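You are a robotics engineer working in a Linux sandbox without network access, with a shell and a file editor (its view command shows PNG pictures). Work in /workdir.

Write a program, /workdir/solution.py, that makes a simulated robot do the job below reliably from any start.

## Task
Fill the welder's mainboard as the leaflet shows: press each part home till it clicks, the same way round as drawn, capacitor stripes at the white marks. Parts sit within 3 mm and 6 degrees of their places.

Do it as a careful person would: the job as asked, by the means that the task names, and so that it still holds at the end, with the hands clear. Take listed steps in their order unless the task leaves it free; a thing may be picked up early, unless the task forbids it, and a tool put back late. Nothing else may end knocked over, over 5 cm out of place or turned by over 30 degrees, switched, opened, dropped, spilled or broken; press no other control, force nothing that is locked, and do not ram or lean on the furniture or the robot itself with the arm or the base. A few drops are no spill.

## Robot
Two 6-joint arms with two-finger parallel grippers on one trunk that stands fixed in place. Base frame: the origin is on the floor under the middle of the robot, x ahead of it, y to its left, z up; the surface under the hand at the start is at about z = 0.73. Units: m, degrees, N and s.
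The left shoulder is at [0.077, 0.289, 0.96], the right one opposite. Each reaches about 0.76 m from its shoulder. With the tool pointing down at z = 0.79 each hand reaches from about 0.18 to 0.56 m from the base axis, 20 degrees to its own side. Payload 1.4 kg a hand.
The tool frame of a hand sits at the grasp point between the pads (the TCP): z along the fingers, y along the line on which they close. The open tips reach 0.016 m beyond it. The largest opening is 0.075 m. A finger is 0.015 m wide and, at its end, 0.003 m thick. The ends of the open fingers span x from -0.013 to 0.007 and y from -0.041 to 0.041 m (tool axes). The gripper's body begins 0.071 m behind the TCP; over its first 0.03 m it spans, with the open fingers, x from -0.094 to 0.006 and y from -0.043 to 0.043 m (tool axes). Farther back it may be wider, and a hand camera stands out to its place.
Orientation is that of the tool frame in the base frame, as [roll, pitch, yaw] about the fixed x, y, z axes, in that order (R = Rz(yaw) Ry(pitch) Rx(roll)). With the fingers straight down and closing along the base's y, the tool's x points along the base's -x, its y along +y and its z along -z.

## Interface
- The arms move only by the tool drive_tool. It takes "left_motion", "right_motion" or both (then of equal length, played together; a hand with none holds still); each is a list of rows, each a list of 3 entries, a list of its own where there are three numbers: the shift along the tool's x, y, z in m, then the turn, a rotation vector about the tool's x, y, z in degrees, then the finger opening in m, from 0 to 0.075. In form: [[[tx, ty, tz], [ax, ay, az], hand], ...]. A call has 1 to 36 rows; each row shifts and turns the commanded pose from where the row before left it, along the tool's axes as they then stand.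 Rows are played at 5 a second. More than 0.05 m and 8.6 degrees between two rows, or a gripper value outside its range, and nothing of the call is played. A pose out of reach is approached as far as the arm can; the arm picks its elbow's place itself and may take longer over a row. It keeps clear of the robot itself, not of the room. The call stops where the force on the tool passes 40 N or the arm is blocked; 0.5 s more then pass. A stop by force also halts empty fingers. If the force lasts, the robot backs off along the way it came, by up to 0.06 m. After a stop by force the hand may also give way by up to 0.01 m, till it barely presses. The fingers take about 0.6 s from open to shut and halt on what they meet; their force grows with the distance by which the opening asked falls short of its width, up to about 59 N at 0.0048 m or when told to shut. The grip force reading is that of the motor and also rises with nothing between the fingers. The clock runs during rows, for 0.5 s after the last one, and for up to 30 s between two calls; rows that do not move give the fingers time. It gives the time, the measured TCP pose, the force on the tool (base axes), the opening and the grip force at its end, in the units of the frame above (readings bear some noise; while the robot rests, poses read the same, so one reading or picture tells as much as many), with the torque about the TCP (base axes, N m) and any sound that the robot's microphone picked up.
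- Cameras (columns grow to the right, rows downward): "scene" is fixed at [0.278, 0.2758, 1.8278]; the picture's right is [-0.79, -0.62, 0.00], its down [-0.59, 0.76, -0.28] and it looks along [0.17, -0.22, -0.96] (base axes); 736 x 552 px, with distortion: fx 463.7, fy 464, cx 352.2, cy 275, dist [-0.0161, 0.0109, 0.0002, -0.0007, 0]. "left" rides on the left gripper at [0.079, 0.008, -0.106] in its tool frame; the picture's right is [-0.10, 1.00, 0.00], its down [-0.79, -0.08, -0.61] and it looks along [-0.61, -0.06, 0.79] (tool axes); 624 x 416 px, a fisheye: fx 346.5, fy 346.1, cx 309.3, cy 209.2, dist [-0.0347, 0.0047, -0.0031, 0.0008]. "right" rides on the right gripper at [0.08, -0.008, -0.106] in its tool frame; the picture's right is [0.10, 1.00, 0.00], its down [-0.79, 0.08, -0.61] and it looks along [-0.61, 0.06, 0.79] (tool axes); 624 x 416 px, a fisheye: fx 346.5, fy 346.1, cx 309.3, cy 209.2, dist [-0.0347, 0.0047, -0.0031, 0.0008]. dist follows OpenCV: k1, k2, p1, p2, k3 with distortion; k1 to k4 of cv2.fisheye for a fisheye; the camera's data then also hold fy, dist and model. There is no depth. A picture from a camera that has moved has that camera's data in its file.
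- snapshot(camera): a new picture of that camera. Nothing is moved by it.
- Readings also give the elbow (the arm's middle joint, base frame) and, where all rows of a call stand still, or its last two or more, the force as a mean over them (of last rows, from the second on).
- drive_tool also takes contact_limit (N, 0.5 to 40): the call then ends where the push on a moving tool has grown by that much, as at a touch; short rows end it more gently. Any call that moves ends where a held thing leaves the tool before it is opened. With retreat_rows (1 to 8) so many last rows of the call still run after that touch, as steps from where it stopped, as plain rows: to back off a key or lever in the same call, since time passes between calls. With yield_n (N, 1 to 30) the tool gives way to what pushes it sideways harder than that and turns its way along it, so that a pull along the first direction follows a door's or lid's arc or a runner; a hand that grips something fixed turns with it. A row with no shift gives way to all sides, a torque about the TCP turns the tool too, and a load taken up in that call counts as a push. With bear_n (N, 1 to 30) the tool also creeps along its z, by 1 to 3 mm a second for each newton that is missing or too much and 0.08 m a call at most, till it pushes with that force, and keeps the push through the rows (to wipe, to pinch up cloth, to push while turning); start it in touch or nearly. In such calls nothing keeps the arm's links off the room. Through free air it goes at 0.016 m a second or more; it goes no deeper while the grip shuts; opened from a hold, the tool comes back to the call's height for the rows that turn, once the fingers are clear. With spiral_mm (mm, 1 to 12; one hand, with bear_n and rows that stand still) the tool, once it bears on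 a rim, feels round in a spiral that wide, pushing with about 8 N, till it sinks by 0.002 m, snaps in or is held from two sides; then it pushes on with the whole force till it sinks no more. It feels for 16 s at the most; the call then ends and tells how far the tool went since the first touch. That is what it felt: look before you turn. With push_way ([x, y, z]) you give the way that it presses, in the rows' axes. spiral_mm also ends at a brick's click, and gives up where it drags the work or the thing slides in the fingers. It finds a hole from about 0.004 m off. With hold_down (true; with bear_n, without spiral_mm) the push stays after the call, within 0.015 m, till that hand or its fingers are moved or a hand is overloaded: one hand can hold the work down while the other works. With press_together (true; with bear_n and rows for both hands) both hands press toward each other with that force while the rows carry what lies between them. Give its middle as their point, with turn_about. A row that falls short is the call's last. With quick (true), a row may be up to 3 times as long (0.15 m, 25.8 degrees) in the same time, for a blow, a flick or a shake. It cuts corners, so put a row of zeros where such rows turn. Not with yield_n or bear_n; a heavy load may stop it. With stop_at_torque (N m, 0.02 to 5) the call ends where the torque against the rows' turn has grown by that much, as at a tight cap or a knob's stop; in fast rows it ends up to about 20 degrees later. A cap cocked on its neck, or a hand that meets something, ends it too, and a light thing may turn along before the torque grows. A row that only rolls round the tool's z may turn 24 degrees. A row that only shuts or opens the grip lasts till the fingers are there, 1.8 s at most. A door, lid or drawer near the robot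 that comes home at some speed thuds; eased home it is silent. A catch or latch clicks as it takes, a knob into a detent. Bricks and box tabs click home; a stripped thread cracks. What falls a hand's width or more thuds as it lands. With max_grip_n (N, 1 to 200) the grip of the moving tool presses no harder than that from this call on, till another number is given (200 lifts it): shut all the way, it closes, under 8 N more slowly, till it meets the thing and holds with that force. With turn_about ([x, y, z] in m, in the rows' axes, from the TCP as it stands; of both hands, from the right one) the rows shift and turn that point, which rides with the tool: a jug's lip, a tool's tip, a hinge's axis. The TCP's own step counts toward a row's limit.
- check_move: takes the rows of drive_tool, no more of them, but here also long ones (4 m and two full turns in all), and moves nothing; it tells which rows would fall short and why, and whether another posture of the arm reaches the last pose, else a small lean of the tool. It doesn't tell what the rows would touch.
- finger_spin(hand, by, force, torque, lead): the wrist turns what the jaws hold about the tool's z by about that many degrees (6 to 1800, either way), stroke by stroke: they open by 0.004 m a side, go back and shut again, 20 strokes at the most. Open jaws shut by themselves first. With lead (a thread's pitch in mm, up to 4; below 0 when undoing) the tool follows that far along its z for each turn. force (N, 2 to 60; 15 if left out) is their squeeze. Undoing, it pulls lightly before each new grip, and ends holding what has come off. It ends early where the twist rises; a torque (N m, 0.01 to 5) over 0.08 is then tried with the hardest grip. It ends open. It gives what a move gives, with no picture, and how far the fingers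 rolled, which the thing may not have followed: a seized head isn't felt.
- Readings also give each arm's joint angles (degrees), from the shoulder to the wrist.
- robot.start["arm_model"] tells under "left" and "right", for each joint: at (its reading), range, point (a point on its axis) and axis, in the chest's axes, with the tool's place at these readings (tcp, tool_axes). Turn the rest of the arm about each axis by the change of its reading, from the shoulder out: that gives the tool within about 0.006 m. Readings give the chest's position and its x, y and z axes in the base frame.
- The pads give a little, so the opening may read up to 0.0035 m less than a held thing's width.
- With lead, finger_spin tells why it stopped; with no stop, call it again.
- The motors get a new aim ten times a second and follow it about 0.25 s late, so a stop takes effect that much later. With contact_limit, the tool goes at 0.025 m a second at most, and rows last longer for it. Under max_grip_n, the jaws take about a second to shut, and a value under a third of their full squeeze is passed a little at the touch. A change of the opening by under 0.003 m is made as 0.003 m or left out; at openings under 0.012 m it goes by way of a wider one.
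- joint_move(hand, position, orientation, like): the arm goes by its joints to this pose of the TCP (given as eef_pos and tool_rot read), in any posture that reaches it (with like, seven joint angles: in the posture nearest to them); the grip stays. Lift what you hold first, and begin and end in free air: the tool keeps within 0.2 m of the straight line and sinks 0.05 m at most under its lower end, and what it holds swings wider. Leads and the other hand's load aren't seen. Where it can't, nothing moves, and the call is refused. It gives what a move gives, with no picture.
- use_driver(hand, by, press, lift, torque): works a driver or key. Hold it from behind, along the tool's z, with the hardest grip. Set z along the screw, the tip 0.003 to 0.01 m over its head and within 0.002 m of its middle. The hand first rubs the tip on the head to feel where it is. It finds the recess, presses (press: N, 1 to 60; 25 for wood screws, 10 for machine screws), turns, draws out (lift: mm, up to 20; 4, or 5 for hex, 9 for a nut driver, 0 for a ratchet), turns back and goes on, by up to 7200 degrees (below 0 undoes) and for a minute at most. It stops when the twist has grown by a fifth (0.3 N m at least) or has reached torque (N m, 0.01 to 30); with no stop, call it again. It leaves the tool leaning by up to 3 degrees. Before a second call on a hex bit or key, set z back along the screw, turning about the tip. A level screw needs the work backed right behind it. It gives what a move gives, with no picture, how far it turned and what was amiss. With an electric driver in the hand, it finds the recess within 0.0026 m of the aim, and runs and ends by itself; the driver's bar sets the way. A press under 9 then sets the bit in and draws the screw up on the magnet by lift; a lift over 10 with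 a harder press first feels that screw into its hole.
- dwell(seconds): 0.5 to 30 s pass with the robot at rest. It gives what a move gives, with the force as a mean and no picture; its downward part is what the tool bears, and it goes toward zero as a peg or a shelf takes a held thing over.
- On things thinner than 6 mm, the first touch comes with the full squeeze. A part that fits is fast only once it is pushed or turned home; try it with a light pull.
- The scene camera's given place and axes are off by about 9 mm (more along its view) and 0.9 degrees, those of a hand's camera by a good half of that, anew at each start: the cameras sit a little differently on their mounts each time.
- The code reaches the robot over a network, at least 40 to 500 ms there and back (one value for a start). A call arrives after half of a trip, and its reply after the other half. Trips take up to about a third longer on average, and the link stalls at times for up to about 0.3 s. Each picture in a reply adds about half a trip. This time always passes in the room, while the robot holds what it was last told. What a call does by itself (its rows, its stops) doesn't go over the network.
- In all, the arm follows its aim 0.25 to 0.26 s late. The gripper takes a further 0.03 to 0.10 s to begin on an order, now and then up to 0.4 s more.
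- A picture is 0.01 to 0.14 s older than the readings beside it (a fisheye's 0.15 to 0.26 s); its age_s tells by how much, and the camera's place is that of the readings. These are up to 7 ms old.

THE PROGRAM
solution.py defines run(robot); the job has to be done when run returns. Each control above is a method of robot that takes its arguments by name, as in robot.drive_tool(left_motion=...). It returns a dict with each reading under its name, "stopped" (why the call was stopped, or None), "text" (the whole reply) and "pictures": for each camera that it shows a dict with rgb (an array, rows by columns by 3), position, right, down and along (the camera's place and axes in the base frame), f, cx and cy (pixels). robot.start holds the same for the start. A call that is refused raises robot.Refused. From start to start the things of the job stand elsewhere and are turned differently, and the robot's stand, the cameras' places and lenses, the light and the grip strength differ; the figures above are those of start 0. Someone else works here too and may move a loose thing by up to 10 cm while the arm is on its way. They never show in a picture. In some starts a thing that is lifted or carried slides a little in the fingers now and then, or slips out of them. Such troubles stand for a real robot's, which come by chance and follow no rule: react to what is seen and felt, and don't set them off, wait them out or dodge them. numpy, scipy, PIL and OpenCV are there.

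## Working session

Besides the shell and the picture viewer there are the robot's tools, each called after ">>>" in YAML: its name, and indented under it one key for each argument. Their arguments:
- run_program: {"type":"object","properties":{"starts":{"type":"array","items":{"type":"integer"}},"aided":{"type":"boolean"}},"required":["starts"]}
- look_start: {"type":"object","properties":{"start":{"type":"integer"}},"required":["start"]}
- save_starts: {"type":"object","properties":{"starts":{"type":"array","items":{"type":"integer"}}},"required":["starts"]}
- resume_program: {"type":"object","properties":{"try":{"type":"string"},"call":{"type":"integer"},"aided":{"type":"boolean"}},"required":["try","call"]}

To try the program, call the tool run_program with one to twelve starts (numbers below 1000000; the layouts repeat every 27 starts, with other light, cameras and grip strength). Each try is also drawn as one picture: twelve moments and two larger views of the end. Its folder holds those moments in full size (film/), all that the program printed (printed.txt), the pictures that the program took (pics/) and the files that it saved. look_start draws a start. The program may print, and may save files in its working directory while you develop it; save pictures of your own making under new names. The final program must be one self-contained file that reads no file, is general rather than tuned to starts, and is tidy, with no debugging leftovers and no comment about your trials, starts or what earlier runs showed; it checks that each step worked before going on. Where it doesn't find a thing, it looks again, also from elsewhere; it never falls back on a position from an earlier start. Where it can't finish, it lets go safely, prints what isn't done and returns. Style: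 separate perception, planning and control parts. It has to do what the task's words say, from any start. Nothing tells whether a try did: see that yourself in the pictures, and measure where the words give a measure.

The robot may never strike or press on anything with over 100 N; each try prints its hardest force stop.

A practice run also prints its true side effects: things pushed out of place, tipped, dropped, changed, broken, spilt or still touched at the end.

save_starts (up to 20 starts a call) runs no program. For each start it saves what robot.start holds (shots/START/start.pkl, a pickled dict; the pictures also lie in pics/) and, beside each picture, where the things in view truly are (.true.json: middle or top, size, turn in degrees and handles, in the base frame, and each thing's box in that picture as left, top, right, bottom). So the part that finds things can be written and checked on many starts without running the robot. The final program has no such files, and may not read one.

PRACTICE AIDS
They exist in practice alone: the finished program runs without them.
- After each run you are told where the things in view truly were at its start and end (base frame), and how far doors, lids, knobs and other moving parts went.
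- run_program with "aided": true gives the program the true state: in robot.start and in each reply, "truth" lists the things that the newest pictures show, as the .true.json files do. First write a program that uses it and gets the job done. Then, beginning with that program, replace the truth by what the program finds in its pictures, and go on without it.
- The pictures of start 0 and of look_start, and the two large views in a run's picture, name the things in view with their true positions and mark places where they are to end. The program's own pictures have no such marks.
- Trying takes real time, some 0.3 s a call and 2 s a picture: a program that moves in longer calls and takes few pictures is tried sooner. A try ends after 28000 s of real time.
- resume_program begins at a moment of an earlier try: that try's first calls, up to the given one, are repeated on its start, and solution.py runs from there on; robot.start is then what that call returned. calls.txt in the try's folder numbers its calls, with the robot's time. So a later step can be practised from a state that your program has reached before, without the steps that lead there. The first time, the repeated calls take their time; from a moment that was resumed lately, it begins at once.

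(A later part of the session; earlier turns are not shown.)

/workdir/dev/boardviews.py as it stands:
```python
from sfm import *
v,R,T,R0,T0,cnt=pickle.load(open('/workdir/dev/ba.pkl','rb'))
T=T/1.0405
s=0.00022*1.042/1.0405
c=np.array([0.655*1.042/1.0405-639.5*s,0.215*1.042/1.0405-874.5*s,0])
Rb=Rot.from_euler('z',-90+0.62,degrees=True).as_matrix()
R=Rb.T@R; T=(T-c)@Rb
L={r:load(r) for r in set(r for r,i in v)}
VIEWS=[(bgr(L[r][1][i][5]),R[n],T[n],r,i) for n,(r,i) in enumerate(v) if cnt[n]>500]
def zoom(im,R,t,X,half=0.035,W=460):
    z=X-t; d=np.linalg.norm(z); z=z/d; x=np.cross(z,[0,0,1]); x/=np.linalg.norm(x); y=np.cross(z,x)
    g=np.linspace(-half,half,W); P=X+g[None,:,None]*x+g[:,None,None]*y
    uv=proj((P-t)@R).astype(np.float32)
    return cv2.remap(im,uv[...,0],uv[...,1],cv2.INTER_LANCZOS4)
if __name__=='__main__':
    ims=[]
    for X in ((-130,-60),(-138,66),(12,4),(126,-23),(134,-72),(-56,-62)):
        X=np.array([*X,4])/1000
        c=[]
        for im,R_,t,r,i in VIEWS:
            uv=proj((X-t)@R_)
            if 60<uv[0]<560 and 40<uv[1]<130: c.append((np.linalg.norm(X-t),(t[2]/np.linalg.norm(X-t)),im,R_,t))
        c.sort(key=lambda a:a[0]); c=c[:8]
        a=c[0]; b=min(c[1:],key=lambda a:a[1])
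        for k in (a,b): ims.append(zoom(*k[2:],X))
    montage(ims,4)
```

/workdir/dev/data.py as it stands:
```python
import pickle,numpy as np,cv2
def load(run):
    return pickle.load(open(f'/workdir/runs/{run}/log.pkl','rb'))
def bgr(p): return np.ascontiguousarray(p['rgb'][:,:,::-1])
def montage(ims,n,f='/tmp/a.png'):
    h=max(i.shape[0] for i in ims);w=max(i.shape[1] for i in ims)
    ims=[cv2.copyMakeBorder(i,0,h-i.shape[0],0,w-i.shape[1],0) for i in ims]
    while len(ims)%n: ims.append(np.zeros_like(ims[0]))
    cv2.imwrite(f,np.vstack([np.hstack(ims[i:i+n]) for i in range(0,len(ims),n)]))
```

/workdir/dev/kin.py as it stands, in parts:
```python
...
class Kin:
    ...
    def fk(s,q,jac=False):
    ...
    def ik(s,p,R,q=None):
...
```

View /tmp/a.png

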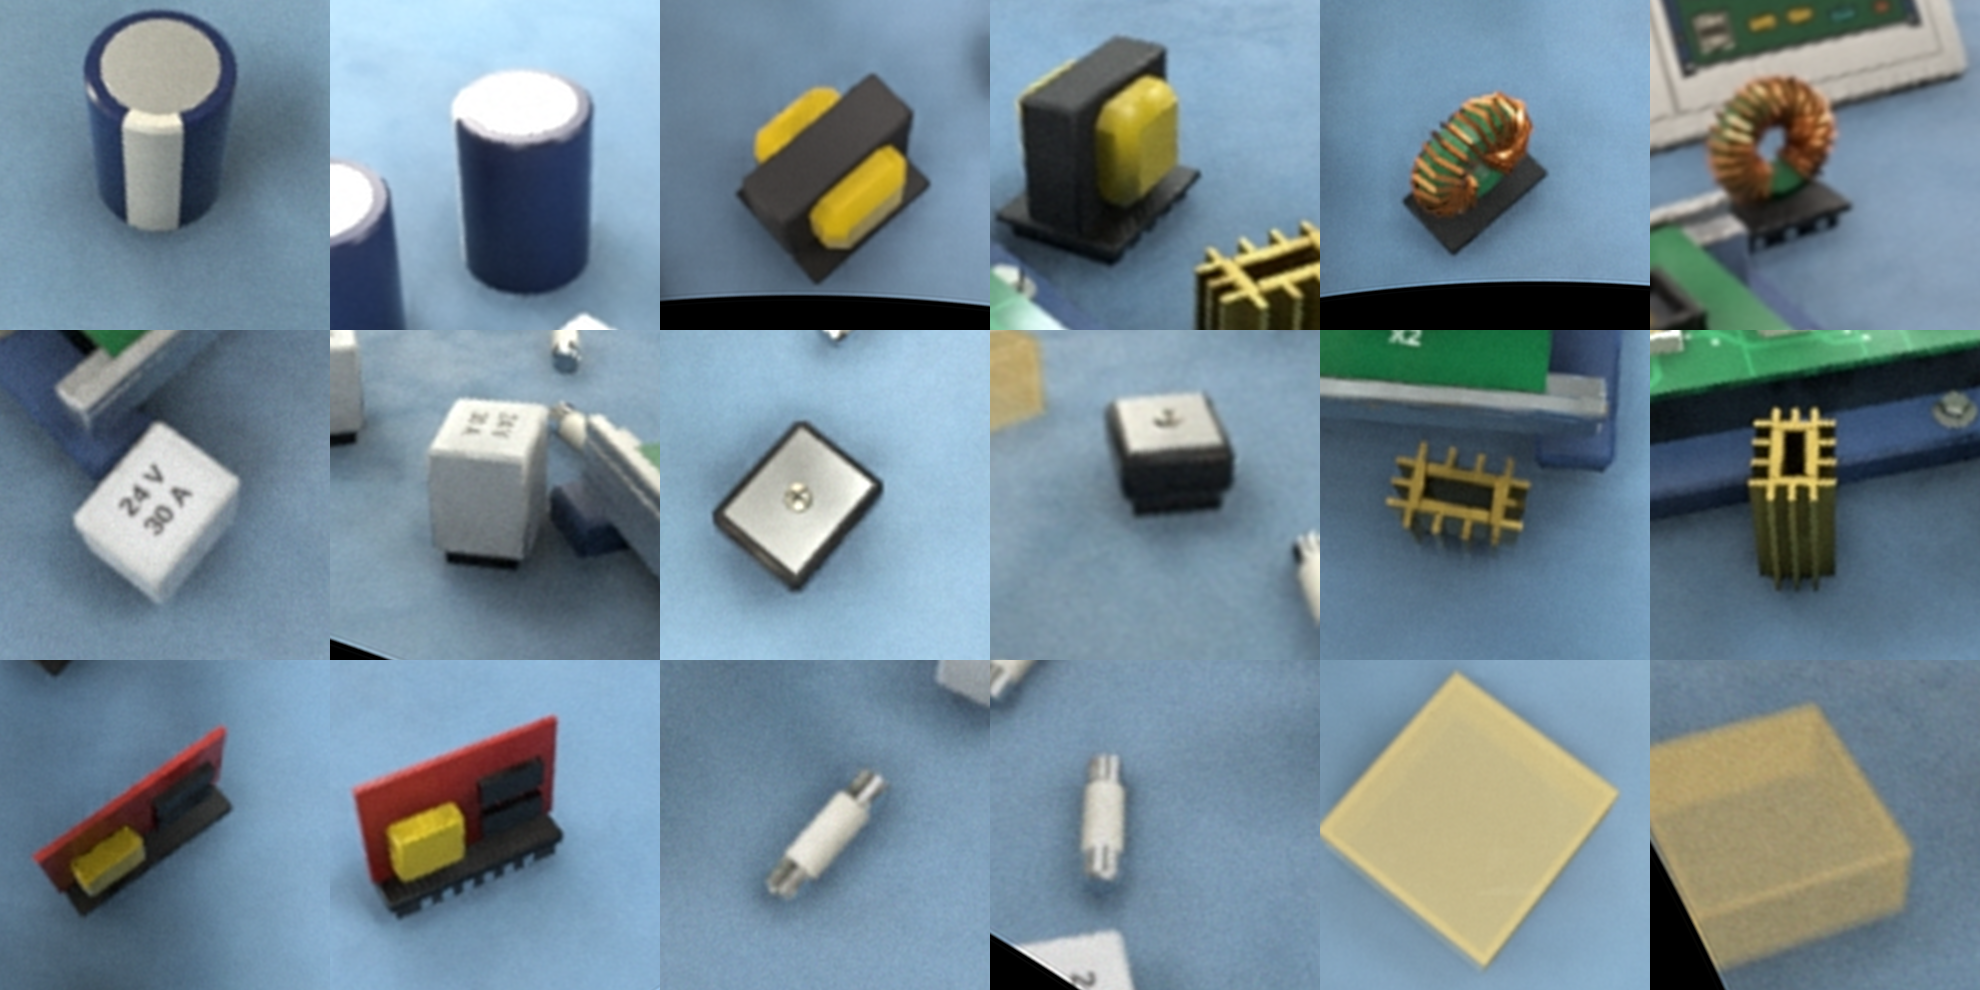

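```bash
cd /workdir
python3 -c "import matplotlib" 2>&1 | tail -1; cat > /tmp/an.py <<'E'
import sys,pickle; sys.path.insert(0,'dev')
from kin import *
np.set_printoptions(precision=2,suppress=True,linewidth=200,sign=' ')
st=pickle.load(open('shots/0/start.pkl','rb'))
log=pickle.load(open('runs/005_start0/log.pkl','rb'))
E=[];TAU=[];Q=[]
for h,tag,p,R,r in log:
    k=Kin(st,h); qm=np.array(r[h+'_joint angles'])[k.idx]
    qc,e=k.ik(p,R,qm)
    q,_=k.ik(np.array(r[h+'_eef_pos']),Rot.from_euler('xyz',r[h+'_tool_rot'],degrees=True).as_matrix(),qm)
    J=k.fk(q,True)[2]
    TAU.append(J.T@np.r_[r[h+'_force'],r[h+'_ft_torque']]);E.append(qc-q);Q.append(np.r_[q,q-qm])
E=np.array(E);TAU=np.array(TAU);Q=np.array(Q)
print('ik-joint',Q[:,6:].mean(0),Q[:,6:].std(0))
n=len(E)//3
for g in range(3):
    s=slice(g*n+2,g*n+n)
    f=[np.polyfit(np.radians(E[s,j]),TAU[s,j],1) for j in range(6)]
    print('K',np.array(f)[:,0],'off',np.array(f)[:,1],'res',np.array([np.std(TAU[s,j]-np.polyval(f[j],np.radians(E[s,j]))) for j in range(6)]))
import cv2
im=np.full((1200,1900,3),255,np.uint8)
for j in range(6):
    y0=100+200*j; cv2.line(im,(0,y0),(1900,y0),(200,200,200))
    for d in(-1,1): cv2.line(im,(0,y0+d*35),(1900,y0+d*35),(235,235,235))
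    for i in range(1,len(E)):
        d=Q[i,j]-Q[i-1,j]; c=(0,0,255) if d>0.1 else (255,0,0) if d<-0.1 else (0,0,0)
        cv2.line(im,(i*6-6,int(y0-35*E[i-1,j])),(i*6,int(y0-35*E[i,j])),(150,150,150))
        cv2.circle(im,(i*6,int(y0-35*E[i,j])),3 if abs(d)>.1 else 1,c,-1)
cv2.imwrite('/tmp/a.png',im)
E
python3 /tmp/an.py
```

```text
ModuleNotFoundError: No module named 'matplotlib'
ik-joint [ 0.   -0.   -0.02  0.01  0.    0.  ] [ 0.03  0.05  0.1   0.08  0.05  0.04]
K [ -39.24   28.76 -114.29   81.4    30.12   -8.4 ] off [-0.01  0.01  0.18  0.26 -0.43 -0.04] res [ 0.2   0.89  0.82  1.06  0.1   0.1 ]
K [ -56.84   30.25 -123.99   87.2     7.49  -10.84] off [ 0.03  0.19 -0.12  0.33 -0.12  0.  ] res [ 0.51  1.14  0.87  1.2   0.22  0.16]
K [ -50.74   33.49 -117.31   91.88   -1.11  -11.33] off [-0.09  0.18 -0.65  0.06  0.   -0.  ] res [ 0.26  1.17  0.66  1.03  0.13  0.11]
```

View /tmp/a.png

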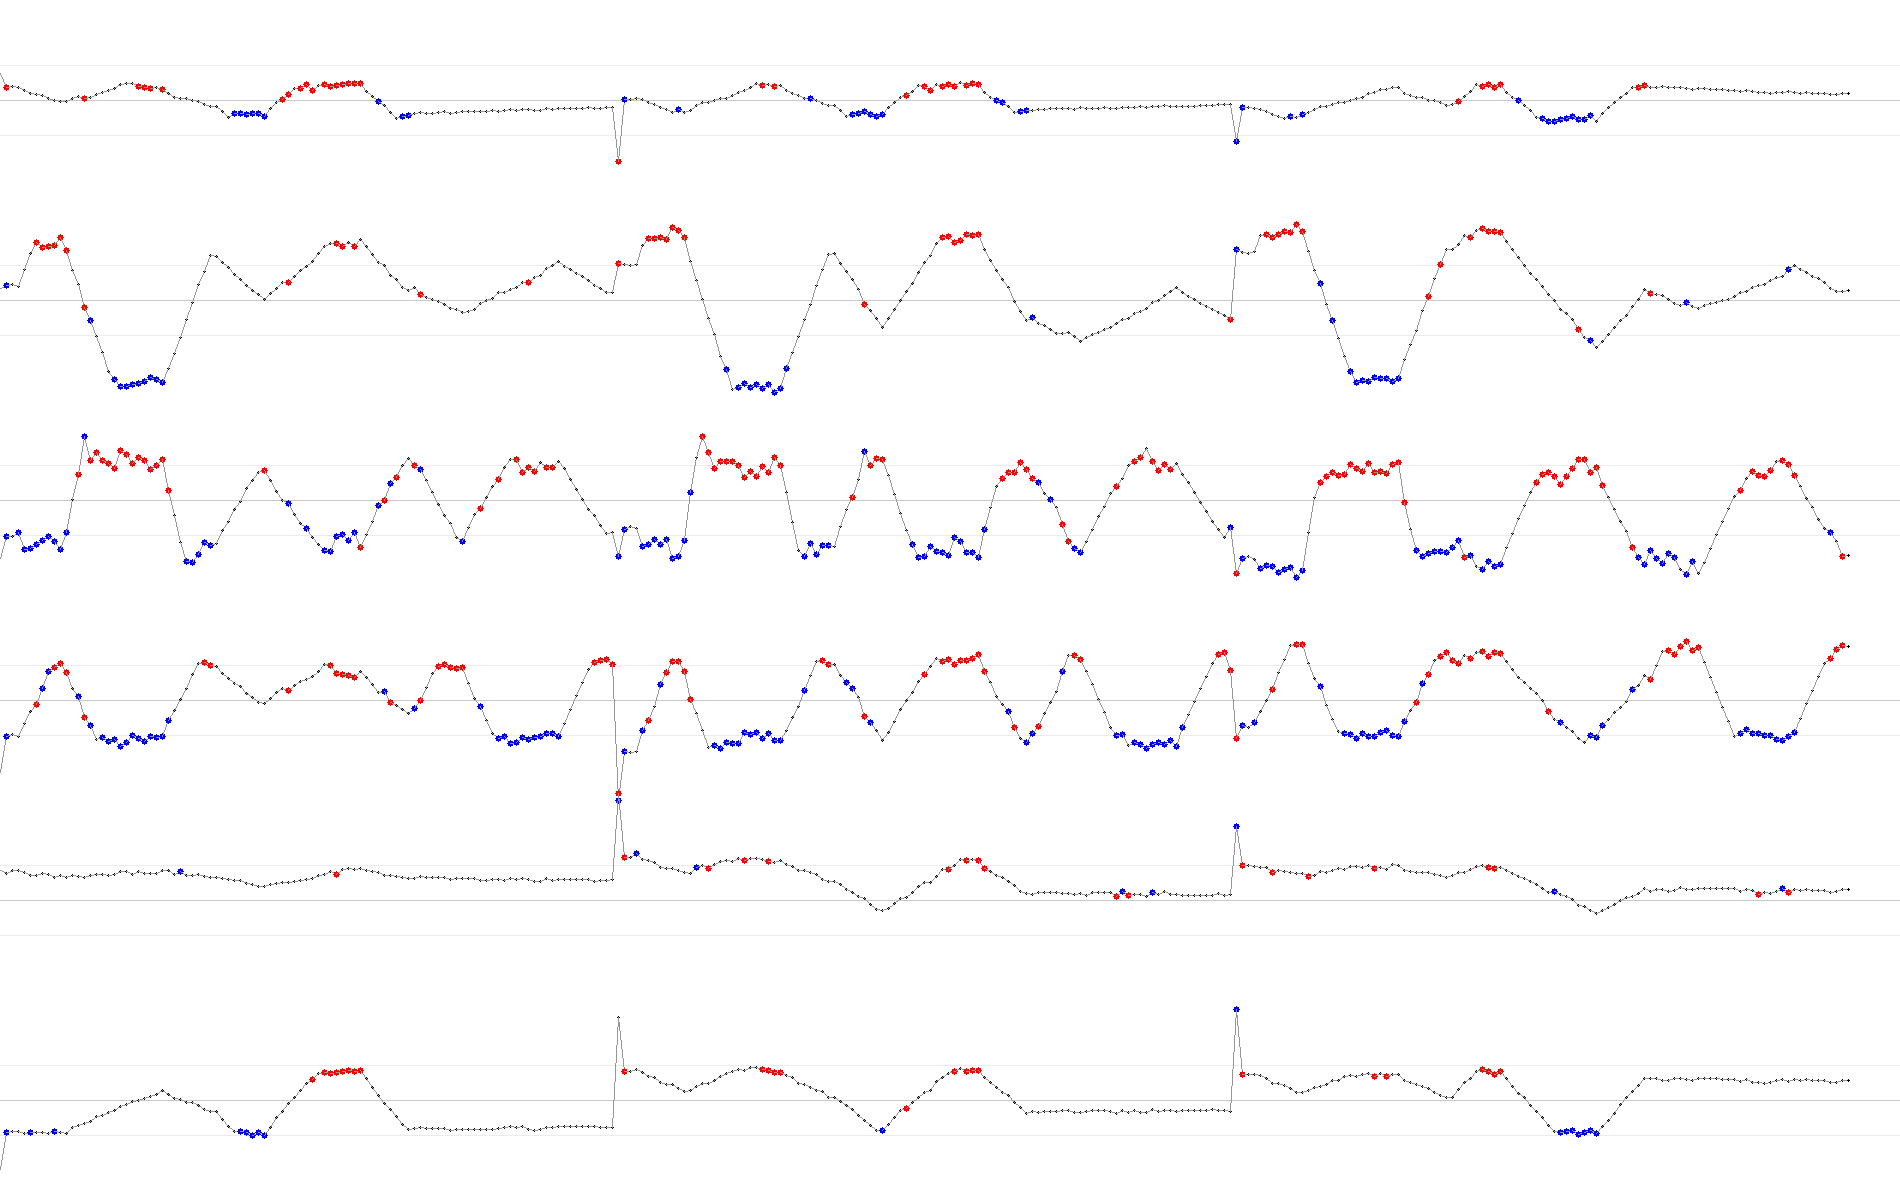

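```bash
mkdir -p /workdir/dev/src; cd /workdir/dev; cat > src/a_geometry.py <<'E'
"""Fill the welder's mainboard in the order of its leaflet.

Geometry    rigid transforms
Shapes      the board, its parts and the hand, built from convex solids
Perception  those shapes rendered and fitted to the hand cameras' pictures
Arm model   kinematics, and their calibration against what the cameras see
Planning    grasps that can be reached and touch nothing else
Control     joint moves that make up for friction, and pushes of a set force
Job         survey, then pick, align, press and check each part

Lengths are in m and angles in radians, except in the shape tables (mm).
"""
import itertools

import cv2
import numpy as np
from scipy.spatial import ConvexHull
from scipy.spatial.transform import Rotation

MM = 0.001
DEG = np.pi / 180
UP = np.array([0.0, 0.0, 1.0])


# ---------------------------------------------------------------- Geometry

def turn(vector):
    """Rotation matrix of a rotation vector."""
    return cv2.Rodrigues(np.asarray(vector, float))[0]


def turn_vector(matrix):
    return Rotation.from_matrix(matrix).as_rotvec()


def pose(position=(0, 0, 0), rotation=None):
    result = np.eye(4)
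    result[:3, 3] = position
    if rotation is not None:
        result[:3, :3] = rotation
    return result


def inverse(frame):
    return pose(-frame[:3, :3].T @ frame[:3, 3], frame[:3, :3].T)


def apply(frame, points):
    return np.asarray(points) @ frame[:3, :3].T + frame[:3, 3]


def step_pose(step):
    """Pose of a six-vector: shift, then rotation vector."""
    return pose(step[:3], turn(step[3:]))


def step_between(a, b):
    """Six-vector that leads from pose a to pose b, in the axes of a."""
    relative = inverse(a) @ b
    return np.r_[relative[:3, 3], turn_vector(relative[:3, :3])]


def blend(a, b, share):
    return a @ step_pose(share * step_between(a, b))


def shifted(frame, shift):
    return pose(frame[:3, 3] + shift, frame[:3, :3])


def upright(position, yaw):
    return pose(position, turn(UP * yaw))


def yaw_of(frame):
    return np.arctan2(frame[1, 0] - frame[0, 1], frame[0, 0] + frame[1, 1])


def lean_of(frame):
    return np.arccos(np.clip(frame[2, 2], -1, 1))


def tool_pose(position, yaw=0.0, tilt=0.0):
    """Fingers down, then tilted away from the robot and turned by yaw."""
    return pose(position, turn(UP * yaw) @ turn([0, np.pi - tilt, 0]))


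def spread(shift, angle):
    """Information matrix of independent errors in mm and degrees."""
    sigma = np.r_[np.broadcast_to(shift, 3) * MM, np.broadcast_to(angle, 3) * DEG]
    return np.diag(sigma ** -2.0)
E
cat > src/d_kinematics.py <<'E'


# --------------------------------------------------------------- Arm model

JOINTS = [0, 1, 3, 4, 5, 6]
ELBOW_MIN = 25 * DEG


class Chain:
    """Forward and inverse kinematics of one arm, as its motors read."""

    def __init__(self, start, hand):
        model = start["arm_model"][hand]
        chest = pose(start["chest position"], np.array(start["chest axes"]).T)
        self.zero = np.radians(model["at"])[JOINTS]
        self.limits = np.radians(model["range"])[JOINTS].T
        self.limits[0, 2] = ELBOW_MIN
        self.points = apply(chest, np.array(model["point"])[JOINTS])
        axes = np.array(model["axis"])[JOINTS] @ chest[:3, :3].T
        self.axes = axes / np.linalg.norm(axes, axis=1, keepdims=True)
        tool = chest @ pose(model["tcp"], np.array(model["tool_axes"]).T)
        self.tool = pose(tool[:3, 3], turn(turn_vector(tool[:3, :3])))

    def solve(self, joints):
        """Tool pose and its Jacobian in the base axes."""
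        frame, axes, points = np.eye(4), [], []
        for axis, point, angle in zip(self.axes, self.points, joints - self.zero):
            axes.append(frame[:3, :3] @ axis)
            points.append(apply(frame, point))
            rotation = turn(axis * angle)
            frame = frame @ pose(point - rotation @ point, rotation)
        frame = frame @ self.tool
        axes = np.array(axes)
        return frame, np.vstack([np.cross(axes, frame[:3, 3] - points).T, axes.T])

    def forward(self, joints):
        return self.solve(joints)[0]

    def reach(self, goal, joints):
        """Joints nearest to the goal pose, and how far they miss it."""
        weight = np.array([1, 1, 1, 0.3, 0.3, 0.3])
        for _ in range(30):
            frame, jacobian = self.solve(joints)
            error = weight * pose_error(frame, goal)
            jacobian = weight[:, None] * jacobian
            step = np.linalg.solve(jacobian.T @ jacobian + 1e-5 * np.eye(6), jacobian.T @ error)
            step *= min(1.0, 0.4 / max(np.abs(step).max(), 1e-9))
            moved = np.clip(joints + step, *self.limits)
            if np.abs(moved - joints).max() < 1e-5:
                break
            joints = moved
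        return joints, np.linalg.norm(error)

    def read(self, reply, hand):
        """Joint angles refined by the finer reading of the tool's pose."""
        joints = np.radians(reply[hand + "_joint angles"])[JOINTS]
        rotation = Rotation.from_euler("xyz", reply[hand + "_tool_rot"], degrees=True)
        frame, jacobian = self.solve(joints)
        error = pose_error(frame, pose(reply[hand + "_eef_pos"], rotation.as_matrix()))
        weight = spread(0.08, 0.05)
        normal = jacobian.T @ weight @ jacobian + np.eye(6) / (0.04 * DEG) ** 2
        return joints + np.linalg.solve(normal, jacobian.T @ weight @ error)


def pose_error(frame, goal):
    """Shift and turn from a pose to a goal, in the base axes."""
    return np.r_[goal[:3, 3] - frame[:3, 3], turn_vector(goal[:3, :3] @ frame[:3, :3].T)]
E
cat > exp1.py <<'E'
import pickle
class A0:
    def __init__(s,robot,h):
        s.robot,s.h=robot,h; s.chain=Chain(robot.start,h); s.open=0.075; s.log=[]
        s.band=np.radians([[-.42,-2.4,-1.3,-1.1,-1.0,-.88],[.42,1.7,1.1,1.1,1.0,.88]])
        s.q=s.chain.read(robot.start,h); s.tag=''
    def note(s,r):
        s.r=r; s.q=s.chain.read(r,s.h); s.log.append((s.tag,s.cmd.copy(),s.q.copy(),{a:b for a,b in r.items() if a not in('pictures','truth')}))
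    def jump(s,T):
        s.cmd,e=s.chain.reach(T,s.q); assert e<1e-3,e
        s.robot.joint_move(hand=s.h,position=T[:3,3].tolist(),orientation=Rotation.from_matrix(T[:3,:3]).as_euler('xyz',degrees=True).tolist())
        s.note(s.robot.dwell(seconds=0.6))
    def send(s,cmds,**kw):
        rows=[];T=s.chain.forward(s.cmd)
        for c in cmds:
            N=s.chain.forward(c); d=step_between(T,N); n=int(max(np.linalg.norm(d[:3])/.048,np.linalg.norm(d[3:])/(8*DEG)))+1
            for i in range(n):
                M=blend(T,N,1/(n-i)); d=step_between(T,M); T=M
                rows.append([d[:3].tolist(),np.degrees(d[3:]).tolist(),s.open])
        s.cmd=cmds[-1].copy(); s.note(s.robot.drive_tool(**{s.h+'_motion':rows},**kw))
    def servo(s,goal,n=3,hold=1):
        for i in range(n):
            q0=s.q.copy(); qd,_=s.chain.reach(goal,s.q); d=qd-s.q
            mv=np.abs(d)>np.radians([.015,.03,.04,.05,.05,.1]); side=(d>0).astype(int)
            c=np.where(mv,qd+s.band[side,range(6)],s.cmd)
            s.send([c]*(1+hold))
            ok=mv&((s.q-q0)*np.sign(d)>0.25*DEG)
            s.band[side,range(6)]+=np.where(ok,0.6*(s.cmd-s.q-s.band[side,range(6)]),0)
            s.log[-1]=s.log[-1]+(goal,)
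    def pic(s,cam=None):
        p=s.robot.snapshot(camera=cam or s.h)['pictures'][cam or s.h]; PICS.append((s.tag,cam or s.h,s.h,s.cmd.copy(),s.q.copy(),s.r[s.h+'_opening'],p))
PICS=[]
def run(robot):
    try: body(robot)
    finally: pickle.dump((robot.start,PICS,{h:a.log for h,a in AR.items()}),open('log.pkl','wb'))
AR={}
def body(robot):
    rng=np.random.default_rng(1)
    L,R=AR['left'],AR['right']=A0(robot,'left'),A0(robot,'right')
    L.jump(tool_pose((.3,.42,.9)));R.jump(tool_pose((.28,-.45,.9)))
    for a in (L,R):
        a.tag='finger'
        for o in (.075,.05,.025,0):
            a.open=o; a.send([a.cmd]*5); a.pic()
        a.open=.075; a.send([a.cmd])
    L.tag='side'
    R.jump(tool_pose((.33,-.07,.94),75*DEG,35*DEG))
    for yaw,z in ((-15,.93),(-15,.86),(-100,.90),(60,.90)):
        L.jump(tool_pose((.36,.13,z),yaw*DEG)); L.pic('right')
    R.jump(tool_pose((.28,-.45,.9)))
    L.jump(tool_pose((.50,.12,.9),0,12*DEG))
    L.tag='pre'; L.send([L.q+L.band[0]-1.5*DEG]*3); L.tag='backlash'; L.pic()
    for side,sg in ((1,1),(0,-1)):
        q0=L.q.copy()
        for f,d in ((0,0),(.6,0),(1,0),(1,.15),(1,.3),(1,.5),(1,.8),(1,1.2)):
            L.send([q0+L.band[side]*f+sg*d*DEG]*3); L.pic()
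    T0=tool_pose((.58,.06,.86),0,33*DEG); L.tag='pre'; L.jump(T0); L.servo(T0); L.tag='servo'
    for i in range(12):
        L.servo(shifted(T0,rng.normal(size=3)*MM*(3 if i<6 else 1)),3,hold=1)
    L.tag='pre'; L.jump(tool_pose((.3,.3,.9),0,25*DEG)); L.open=0
    for z in (.86,.82,.78,.76): L.servo(tool_pose((.27,.3,z),0,0),1,2)
    L.tag='touch'
    for z in np.arange(.757,.725,-.003): L.servo(tool_pose((.27,.3,z),0,0),1,1); L.band=np.radians([[-.42,-2.4,-1.3,-1.1,-1.0,-.88],[.42,1.7,1.1,1.1,1.0,.88]])
    L.tag='push'; q0=L.q.copy(); J=L.chain.solve(q0)[1]; K=np.array([80,80,80,10,10,10.])
    for F in ((0,0,-5),(0,0,-10),(0,0,-20),(0,0,-28),(5,0,-25),(-5,0,-25),(0,5,-25),(0,-5,-25),(0,0,-10),(0,0,0)):
        L.send([q0+J[:3].T@F/K]*3)
    L.tag='up'; L.servo(tool_pose((.27,.3,.79),0,0),2)
    L.tag='limit'; L.send([L.chain.reach(tool_pose((.27,.3,.70)),L.q)[0]],contact_limit=6)
    L.send([L.cmd]*3)
    L.tag='after'; c=L.chain.reach(shifted(L.chain.forward(L.cmd),(0,0,.08)),L.cmd)[0]; L.send([c]*3)
E
cat > mk.sh <<'E'
#!/bin/bash
# usage: mk.sh files...  -> solution.py
cd /workdir/dev; cat "$@" > ../solution.py; python3 -m py_compile ../solution.py
E
chmod +x mk.sh; ./mk.sh src/a_geometry.py src/d_kinematics.py exp1.py
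```

```text
(no output)
```

>>> run_program:
  starts: [0,2,5]

```text
start 0: the program ran to its end; ended at 147 s after 147 calls; force stops 0; side effects: none; picture: runs/007_start0/film.png
truly, at the start (base frame, m): bus capacitor middle [0.546, 0.264, 0.755], turned -77.0 degrees; bus capacitor middle [0.67, 0.212, 0.755], turned -53.0 degrees; bus capacitor middle [0.564, 0.36, 0.755], turned -100.0 degrees; bus capacitor middle [0.558, 0.471, 0.755], turned -115.0 degrees; auxiliary transformer middle [0.532, -0.234, 0.751], turned -78.0 degrees; mains choke middle [0.661, -0.194, 0.753], turned -91.0 degrees; plug-in relay middle [0.398, 0.205, 0.747], turned -120.0 degrees; plug-in relay middle [0.368, 0.284, 0.747], turned -96.0 degrees; diode bridge middle [0.462, 0.386, 0.739], turned -110.0 degrees; clip-on heat sink middle [0.402, -0.161, 0.748], turned -86.0 degrees; clip-on heat sink middle [0.418, -0.315, 0.748], turned -100.0 degrees; gate driver card middle [0.368, -0.359, 0.752], turned -54.0 degrees; gate driver card middle [0.579, -0.382, 0.752], turned -83.0 degrees; board fuse middle [0.465, 0.319, 0.735], turned -112.0 degrees; board fuse middle [0.44, 0.242, 0.735], turned -84.0 degrees; fuse cover middle [0.422, 0.464, 0.742], turned -81.0 degrees
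truly, at the end (base frame, m): bus capacitor middle [0.546, 0.264, 0.755], turned -77.0 degrees; bus capacitor middle [0.67, 0.212, 0.755], turned -53.0 degrees; bus capacitor middle [0.564, 0.36, 0.755], turned -100.0 degrees; bus capacitor middle [0.558, 0.471, 0.755], turned -115.0 degrees; auxiliary transformer middle [0.532, -0.234, 0.751], turned -78.0 degrees; mains choke middle [0.661, -0.194, 0.753], turned -91.0 degrees; plug-in relay middle [0.398, 0.205, 0.747], turned -120.0 degrees; plug-in relay middle [0.368, 0.284, 0.747], turned -96.0 degrees; diode bridge middle [0.462, 0.386, 0.739], turned -110.0 degrees; clip-on heat sink middle [0.402, -0.161, 0.748], turned -86.0 degrees; clip-on heat sink middle [0.418, -0.315, 0.748], turned -100.0 degrees; gate driver card middle [0.368, -0.359, 0.752], turned -54.0 degrees; gate driver card middle [0.579, -0.382, 0.752], turned -83.0 degrees; board fuse middle [0.465, 0.319, 0.735], turned -112.0 degrees; board fuse middle [0.44, 0.242, 0.735], turned -84.0 degrees; fuse cover middle [0.422, 0.464, 0.742], turned -81.0 degrees

start 2: the program ran to its end; ended at 140 s after 147 calls; force stops 0; side effects: none; picture: runs/007_start2/film.png
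truly, at the start (base frame, m): bus capacitor middle [0.629, 0.289, 0.755], turned -72.0 degrees; bus capacitor middle [0.541, 0.323, 0.755], turned -106.0 degrees; bus capacitor middle [0.604, 0.411, 0.755], turned -69.0 degrees; bus capacitor middle [0.484, 0.394, 0.755], turned -74.0 degrees; mains choke middle [0.634, -0.33, 0.753], turned -116.0 degrees; plug-in relay middle [0.408, 0.16, 0.747], turned -83.0 degrees; plug-in relay middle [0.601, 0.229, 0.747], turned -82.0 degrees; diode bridge middle [0.331, 0.31, 0.739], turned -56.0 degrees; clip-on heat sink middle [0.393, -0.128, 0.748], turned -97.0 degrees; clip-on heat sink middle [0.485, -0.218, 0.748], turned -94.0 degrees; gate driver card middle [0.489, -0.326, 0.752], turned -72.0 degrees; gate driver card middle [0.482, -0.412, 0.752], turned -124.0 degrees; board fuse middle [0.297, 0.155, 0.735], turned -65.0 degrees; board fuse middle [0.339, 0.24, 0.735], turned -128.0 degrees; fuse cover middle [0.375, 0.489, 0.742], turned -104.0 degrees; snubber capacitor middle [0.558, -0.214, 0.747], turned -63.0 degrees
truly, at the end (base frame, m): bus capacitor middle [0.629, 0.289, 0.755], turned -72.0 degrees; bus capacitor middle [0.541, 0.323, 0.755], turned -106.0 degrees; bus capacitor middle [0.604, 0.411, 0.755], turned -69.0 degrees; bus capacitor middle [0.484, 0.394, 0.755], turned -74.0 degrees; auxiliary transformer middle [0.612, -0.194, 0.751], turned -90.0 degrees; mains choke middle [0.634, -0.33, 0.753], turned -116.0 degrees; plug-in relay middle [0.408, 0.16, 0.747], turned -83.0 degrees; plug-in relay middle [0.601, 0.229, 0.747], turned -82.0 degrees; diode bridge middle [0.331, 0.31, 0.739], turned -56.0 degrees; clip-on heat sink middle [0.393, -0.128, 0.748], turned -97.0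 degrees; clip-on heat sink middle [0.485, -0.218, 0.748], turned -94.0 degrees; gate driver card middle [0.489, -0.326, 0.752], turned -72.0 degrees; gate driver card middle [0.482, -0.412, 0.752], turned -124.0 degrees; board fuse middle [0.297, 0.155, 0.735], turned -65.0 degrees; board fuse middle [0.339, 0.24, 0.735], turned -128.0 degrees; fuse cover middle [0.375, 0.489, 0.742], turned -104.0 degrees

start 5: the program ran to its end; ended at 206 s after 147 calls; force stops 0; side effects: none; picture: runs/007_start5/film.png
truly, at the start (base frame, m): bus capacitor middle [0.579, 0.24, 0.755], turned -72.0 degrees; bus capacitor middle [0.586, 0.305, 0.755], turned -123.0 degrees; bus capacitor middle [0.547, 0.367, 0.755], turned -81.0 degrees; bus capacitor middle [0.563, 0.509, 0.755], turned -124.0 degrees; auxiliary transformer middle [0.65, -0.253, 0.751], turned -128.0 degrees; mains choke middle [0.578, -0.295, 0.753], turned -70.0 degrees; plug-in relay middle [0.504, 0.272, 0.747], turned -91.0 degrees; plug-in relay middle [0.47, 0.324, 0.747], turned -93.0 degrees; diode bridge middle [0.481, 0.398, 0.739], turned -114.0 degrees; clip-on heat sink middle [0.578, -0.202, 0.748], turned -128.0 degrees; clip-on heat sink middle [0.526, -0.295, 0.748], turned -97.0 degrees; gate driver card middle [0.464, -0.338, 0.752], turned -86.0 degrees; gate driver card middle [0.538, -0.433, 0.752], turned -89.0 degrees; board fuse middle [0.38, 0.273, 0.735], turned -129.0 degrees; board fuse middle [0.34, 0.335, 0.735], turned -99.0 degrees; fuse cover middle [0.385, 0.415, 0.742], turned -78.0 degrees
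truly, at the end (base frame, m): bus capacitor middle [0.579, 0.24, 0.755], turned -72.0 degrees; bus capacitor middle [0.586, 0.305, 0.755], turned -123.0 degrees; bus capacitor middle [0.547, 0.367, 0.755], turned -81.0 degrees; bus capacitor middle [0.563, 0.509, 0.755], turned -124.0 degrees; auxiliary transformer middle [0.65, -0.253, 0.751], turned -128.0 degrees; mains choke middle [0.578, -0.295, 0.753], turned -70.0 degrees; plug-in relay middle [0.504, 0.272, 0.747], turned -91.0 degrees; plug-in relay middle [0.47, 0.324, 0.747], turned -93.0 degrees; diode bridge middle [0.481, 0.398, 0.739], turned -114.0 degrees; clip-on heat sink middle [0.578, -0.202, 0.748], turned -128.0 degrees; clip-on heat sink middle [0.526, -0.295, 0.748], turned -97.0 degrees; gate driver card middle [0.464, -0.338, 0.752], turned -86.0 degrees; gate driver card middle [0.538, -0.433, 0.752], turned -89.0 degrees; board fuse middle [0.38, 0.273, 0.735], turned -129.0 degrees; board fuse middle [0.34, 0.335, 0.735], turned -99.0 degrees; fuse cover middle [0.385, 0.415, 0.742], turned -78.0 degrees
```

```bash
cd /workdir/dev; cat > lib.py <<'E'
import glob,pickle,sys
for _f in sorted(glob.glob('/workdir/dev/src/*.py')): exec(compile(open(_f).read(),_f,'exec'))
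from data import *
np.set_printoptions(precision=2,suppress=True,linewidth=220)
E
cat > /tmp/an.py <<'E'
import sys; sys.path.insert(0,'/workdir/dev')
from lib import *
for run in ('007_start0','007_start2','007_start5'):
    st,pics,logs=load(run); ch=Chain(st,'left'); log=logs['left']
    E=np.array([pose_error(ch.forward(l[2]),l[4]) for l in log if l[0]=='servo']).reshape(12,3,6)
    print(run,'servo err mm\n',np.linalg.norm(E[...,:3],axis=2).T*1000, 'deg',np.degrees(np.linalg.norm(E[:,2,3:],axis=1)).max())
    if run=='007_start0':
      for l in log:
        if l[0] in('touch','push','up','limit','after'): print(l[0],np.array(l[3]['left_eef_pos'])*1000,l[3]['left_tool_rot'],np.degrees(l[1]-l[2]),l[3]['left_force'],l[3]['left_ft_torque'],l[3]['stopped'])
st,pics,logs=load('007_start0')
montage([cv2.rotate(bgr(p[-1]),cv2.ROTATE_180) for p in pics if p[0] in('finger','side')],3)
E
python3 /tmp/an.py
```

```text
007_start0 servo err mm
 [[4.48 5.   1.52 1.88 1.91 4.02 0.36 2.23 5.52 1.82 1.57 2.54]
 [1.16 2.08 1.19 1.46 1.77 1.6  0.93 7.06 5.49 0.74 1.3  0.88]
 [1.26 3.43 2.88 1.73 2.82 1.95 2.18 1.96 5.51 1.05 1.38 4.39]] deg 0.5959474863216794
touch [272.2 299.3 758.3] [180.0, 0.4, 180.0] [-0.21  1.    0.77 -1.15 -0.89 -0.86] [0.2, -0.6, 2.9] [0.09, 0.1, 0.05] None
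touch [261.4 299.8 750.3] [180.0, -1.5, -180.0] [-0.45  0.9   0.37 -1.07 -0.9  -0.88] [-0.7, -1.6, 2.8] [0.07, 0.07, 0.07] None
touch [278.7 300.6 755.8] [180.0, 1.7, -180.0] [-0.26 -1.34 -0.66 -1.13 -0.89 -0.69] [0.3, -1.6, -3.6] [0.08, 0.1, 0.08] None
touch [262.7 298.1 745.1] [-179.9, -1.1, -179.9] [ 0.05  1.18  0.35 -0.95 -0.83  0.41] [1.2, 1.2, 3.2] [0.07, 0.08, -0.05] None
touch [263.2 300.5 745. ] [179.7, -1.7, -179.8] [-0.45  1.28 -1.19 -2.54  0.73 -1.08] [-6.4, -1.4, 4.3] [-0.01, -0.05, 0.06] None
touch [263.1 299.7 744.6] [-179.9, -1.7, -179.8] [-0.4   1.91  1.24 -3.21 -0.91 -1.05] [1.9, -2.1, 9.9] [0.08, 0.06, 0.08] None
touch [263.1 299.7 744.6] [-179.9, -1.7, -179.8] [ 0.44  2.61  1.31 -3.98  1.09 -1.05] [1.4, -1.3, 10.5] [0.07, 0.0, 0.1] None
touch [263.1 299.7 744.6] [-179.9, -1.7, -179.8] [ 0.44  3.33  1.34 -4.69  1.09 -1.05] [2.2, 0.0, 10.8] [0.05, 0.04, 0.03] None
touch [263.1 299.7 744.6] [-179.9, -1.7, -179.8] [ 0.44  4.04  1.38 -5.44  1.09 -1.05] [2.5, -0.9, 11.7] [0.13, 0.06, 0.06] None
touch [263.1 299.7 744.6] [-179.9, -1.7, -179.8] [ 0.44  4.78  1.39 -6.17  1.09 -1.05] [2.0, -1.6, 11.4] [0.07, 0.03, 0.06] None
touch [263.1 299.7 744.6] [-179.9, -1.7, -179.8] [ 0.44  5.5   1.42 -6.92  1.09 -1.05] [2.2, -0.5, 11.1] [0.09, 0.03, 0.1] None
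push [263.5 299.1 752.8] [-179.0, -1.4, -179.1] [ 0.6   2.67  0.34 -3.28  0.93 -0.04] [0.5, -1.2, -3.9] [0.09, -0.1, 0.01] None
push [263.8 299.1 752.5] [-179.0, -1.4, -179.1] [ 0.59  3.28  0.62 -4.64  0.92 -0.11] [-0.1, -0.9, -0.9] [0.08, -0.04, -0.01] None
push [272.7 298.8 750.8] [-178.9, 0.8, -179.2] [ 0.57  4.56  1.15 -5.39  1.06 -0.03] [2.9, -0.3, 1.9] [0.11, 0.08, 0.01] None
push [277.  298.9 746.5] [-178.9, 2.1, -179.1] [ 0.59  5.06  1.13 -5.38  1.06 -0.12] [1.6, -1.3, 2.3] [0.08, 0.07, -0.02] None
push [288.  299.8 745.5] [-178.9, 4.7, -179.0] [ 0.77  3.92 -0.61 -8.88  1.06 -0.02] [-6.0, -1.2, 5.8] [0.1, 0.13, 0.03] None
push [238.  298.4 747.3] [-178.7, -5.5, -179.0] [ 0.75  4.97  0.67 -2.9   1.27 -0.1 ] [-0.5, -0.9, 2.3] [0.03, -0.08, -0.01] None
push [238.2 298.9 747.3] [-178.9, -5.5, -178.9] [ 0.06  4.2  -0.95 -9.74  5.89 -1.38] [-1.7, -0.4, 3.0] [-0.01, -0.03, 0.02] None
push [238.8 278.8 748.6] [-172.6, -5.5, -178.7] [ 1.05  4.24 -0.98 -9.62  2.66  0.46] [-1.6, 1.2, 1.5] [0.07, -0.04, -0.09] None
push [226.6 286.  753.2] [-174.8, -8.7, -178.5] [ 0.67  2.39 -1.46 -8.98  5.24 -0.62] [-1.7, 0.5, -2.0] [-0.11, -0.07, 0.06] None
push [223.6 286.5 760.5] [-175.0, -10.4, -178.5] [ 0.69  1.78 -1.03 -9.33  5.08 -0.6 ] [-0.2, -1.8, -3.3] [-0.07, -0.08, 0.08] None
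up [254.8 291.3 814.6] [-175.7, -5.0, -179.6] [ 1.34  0.12  1.57 -9.29  5.23 -0.3 ] [-0.5, -1.1, -2.5] [-0.1, -0.11, 0.08] None
up [237.8 297.1 806.9] [-178.0, -8.3, -179.6] [  1.21   2.82   2.19 -11.63   5.48   1.28] [-0.5, 0.4, 3.1] [-0.14, 0.05, -0.03] None
limit [236.2 295.  747.8] [-177.8, -7.1, -179.4] [  0.49  10.48  -1.13 -16.42   2.22  -0.09] [0.6, 1.1, 4.5] [0.08, 0.08, -0.05] None
limit [236.2 295.  747.6] [-177.8, -7.1, -179.4] [  0.49  10.45  -1.13 -16.39   2.22  -0.09] [0.3, 1.7, 3.3] [0.07, 0.07, -0.06] None
after [240.4 296.6 818.2] [-177.8, -7.9, -179.1] [  0.92   4.99   3.01 -15.92   2.19   0.03] [-1.2, -1.0, -1.5] [0.11, -0.09, 0.03] None
007_start2 servo err mm
 [[ 4.2   2.3   4.12  1.32  2.3   1.47  1.15  0.38  2.55  5.49  2.37  0.9 ]
 [10.94  2.33  1.86  3.18  1.6   0.95  0.94  0.75  2.49  0.77  1.03  1.88]
 [ 7.97  4.2   1.42  2.98  0.82  3.81  1.92  0.45  2.34  2.53  2.14  2.  ]] deg 0.9073136991558378
007_start5 servo err mm
 [[2.17 1.65 1.45 1.84 1.51 1.53 2.65 1.85 2.4  4.05 3.61 1.02]
 [2.28 1.77 2.32 1.38 3.86 3.24 4.97 2.78 3.07 5.8  1.98 0.88]
 [2.35 2.13 1.62 2.01 0.24 1.09 8.51 1.73 3.12 1.22 1.26 0.77]] deg 1.10876727103148
```

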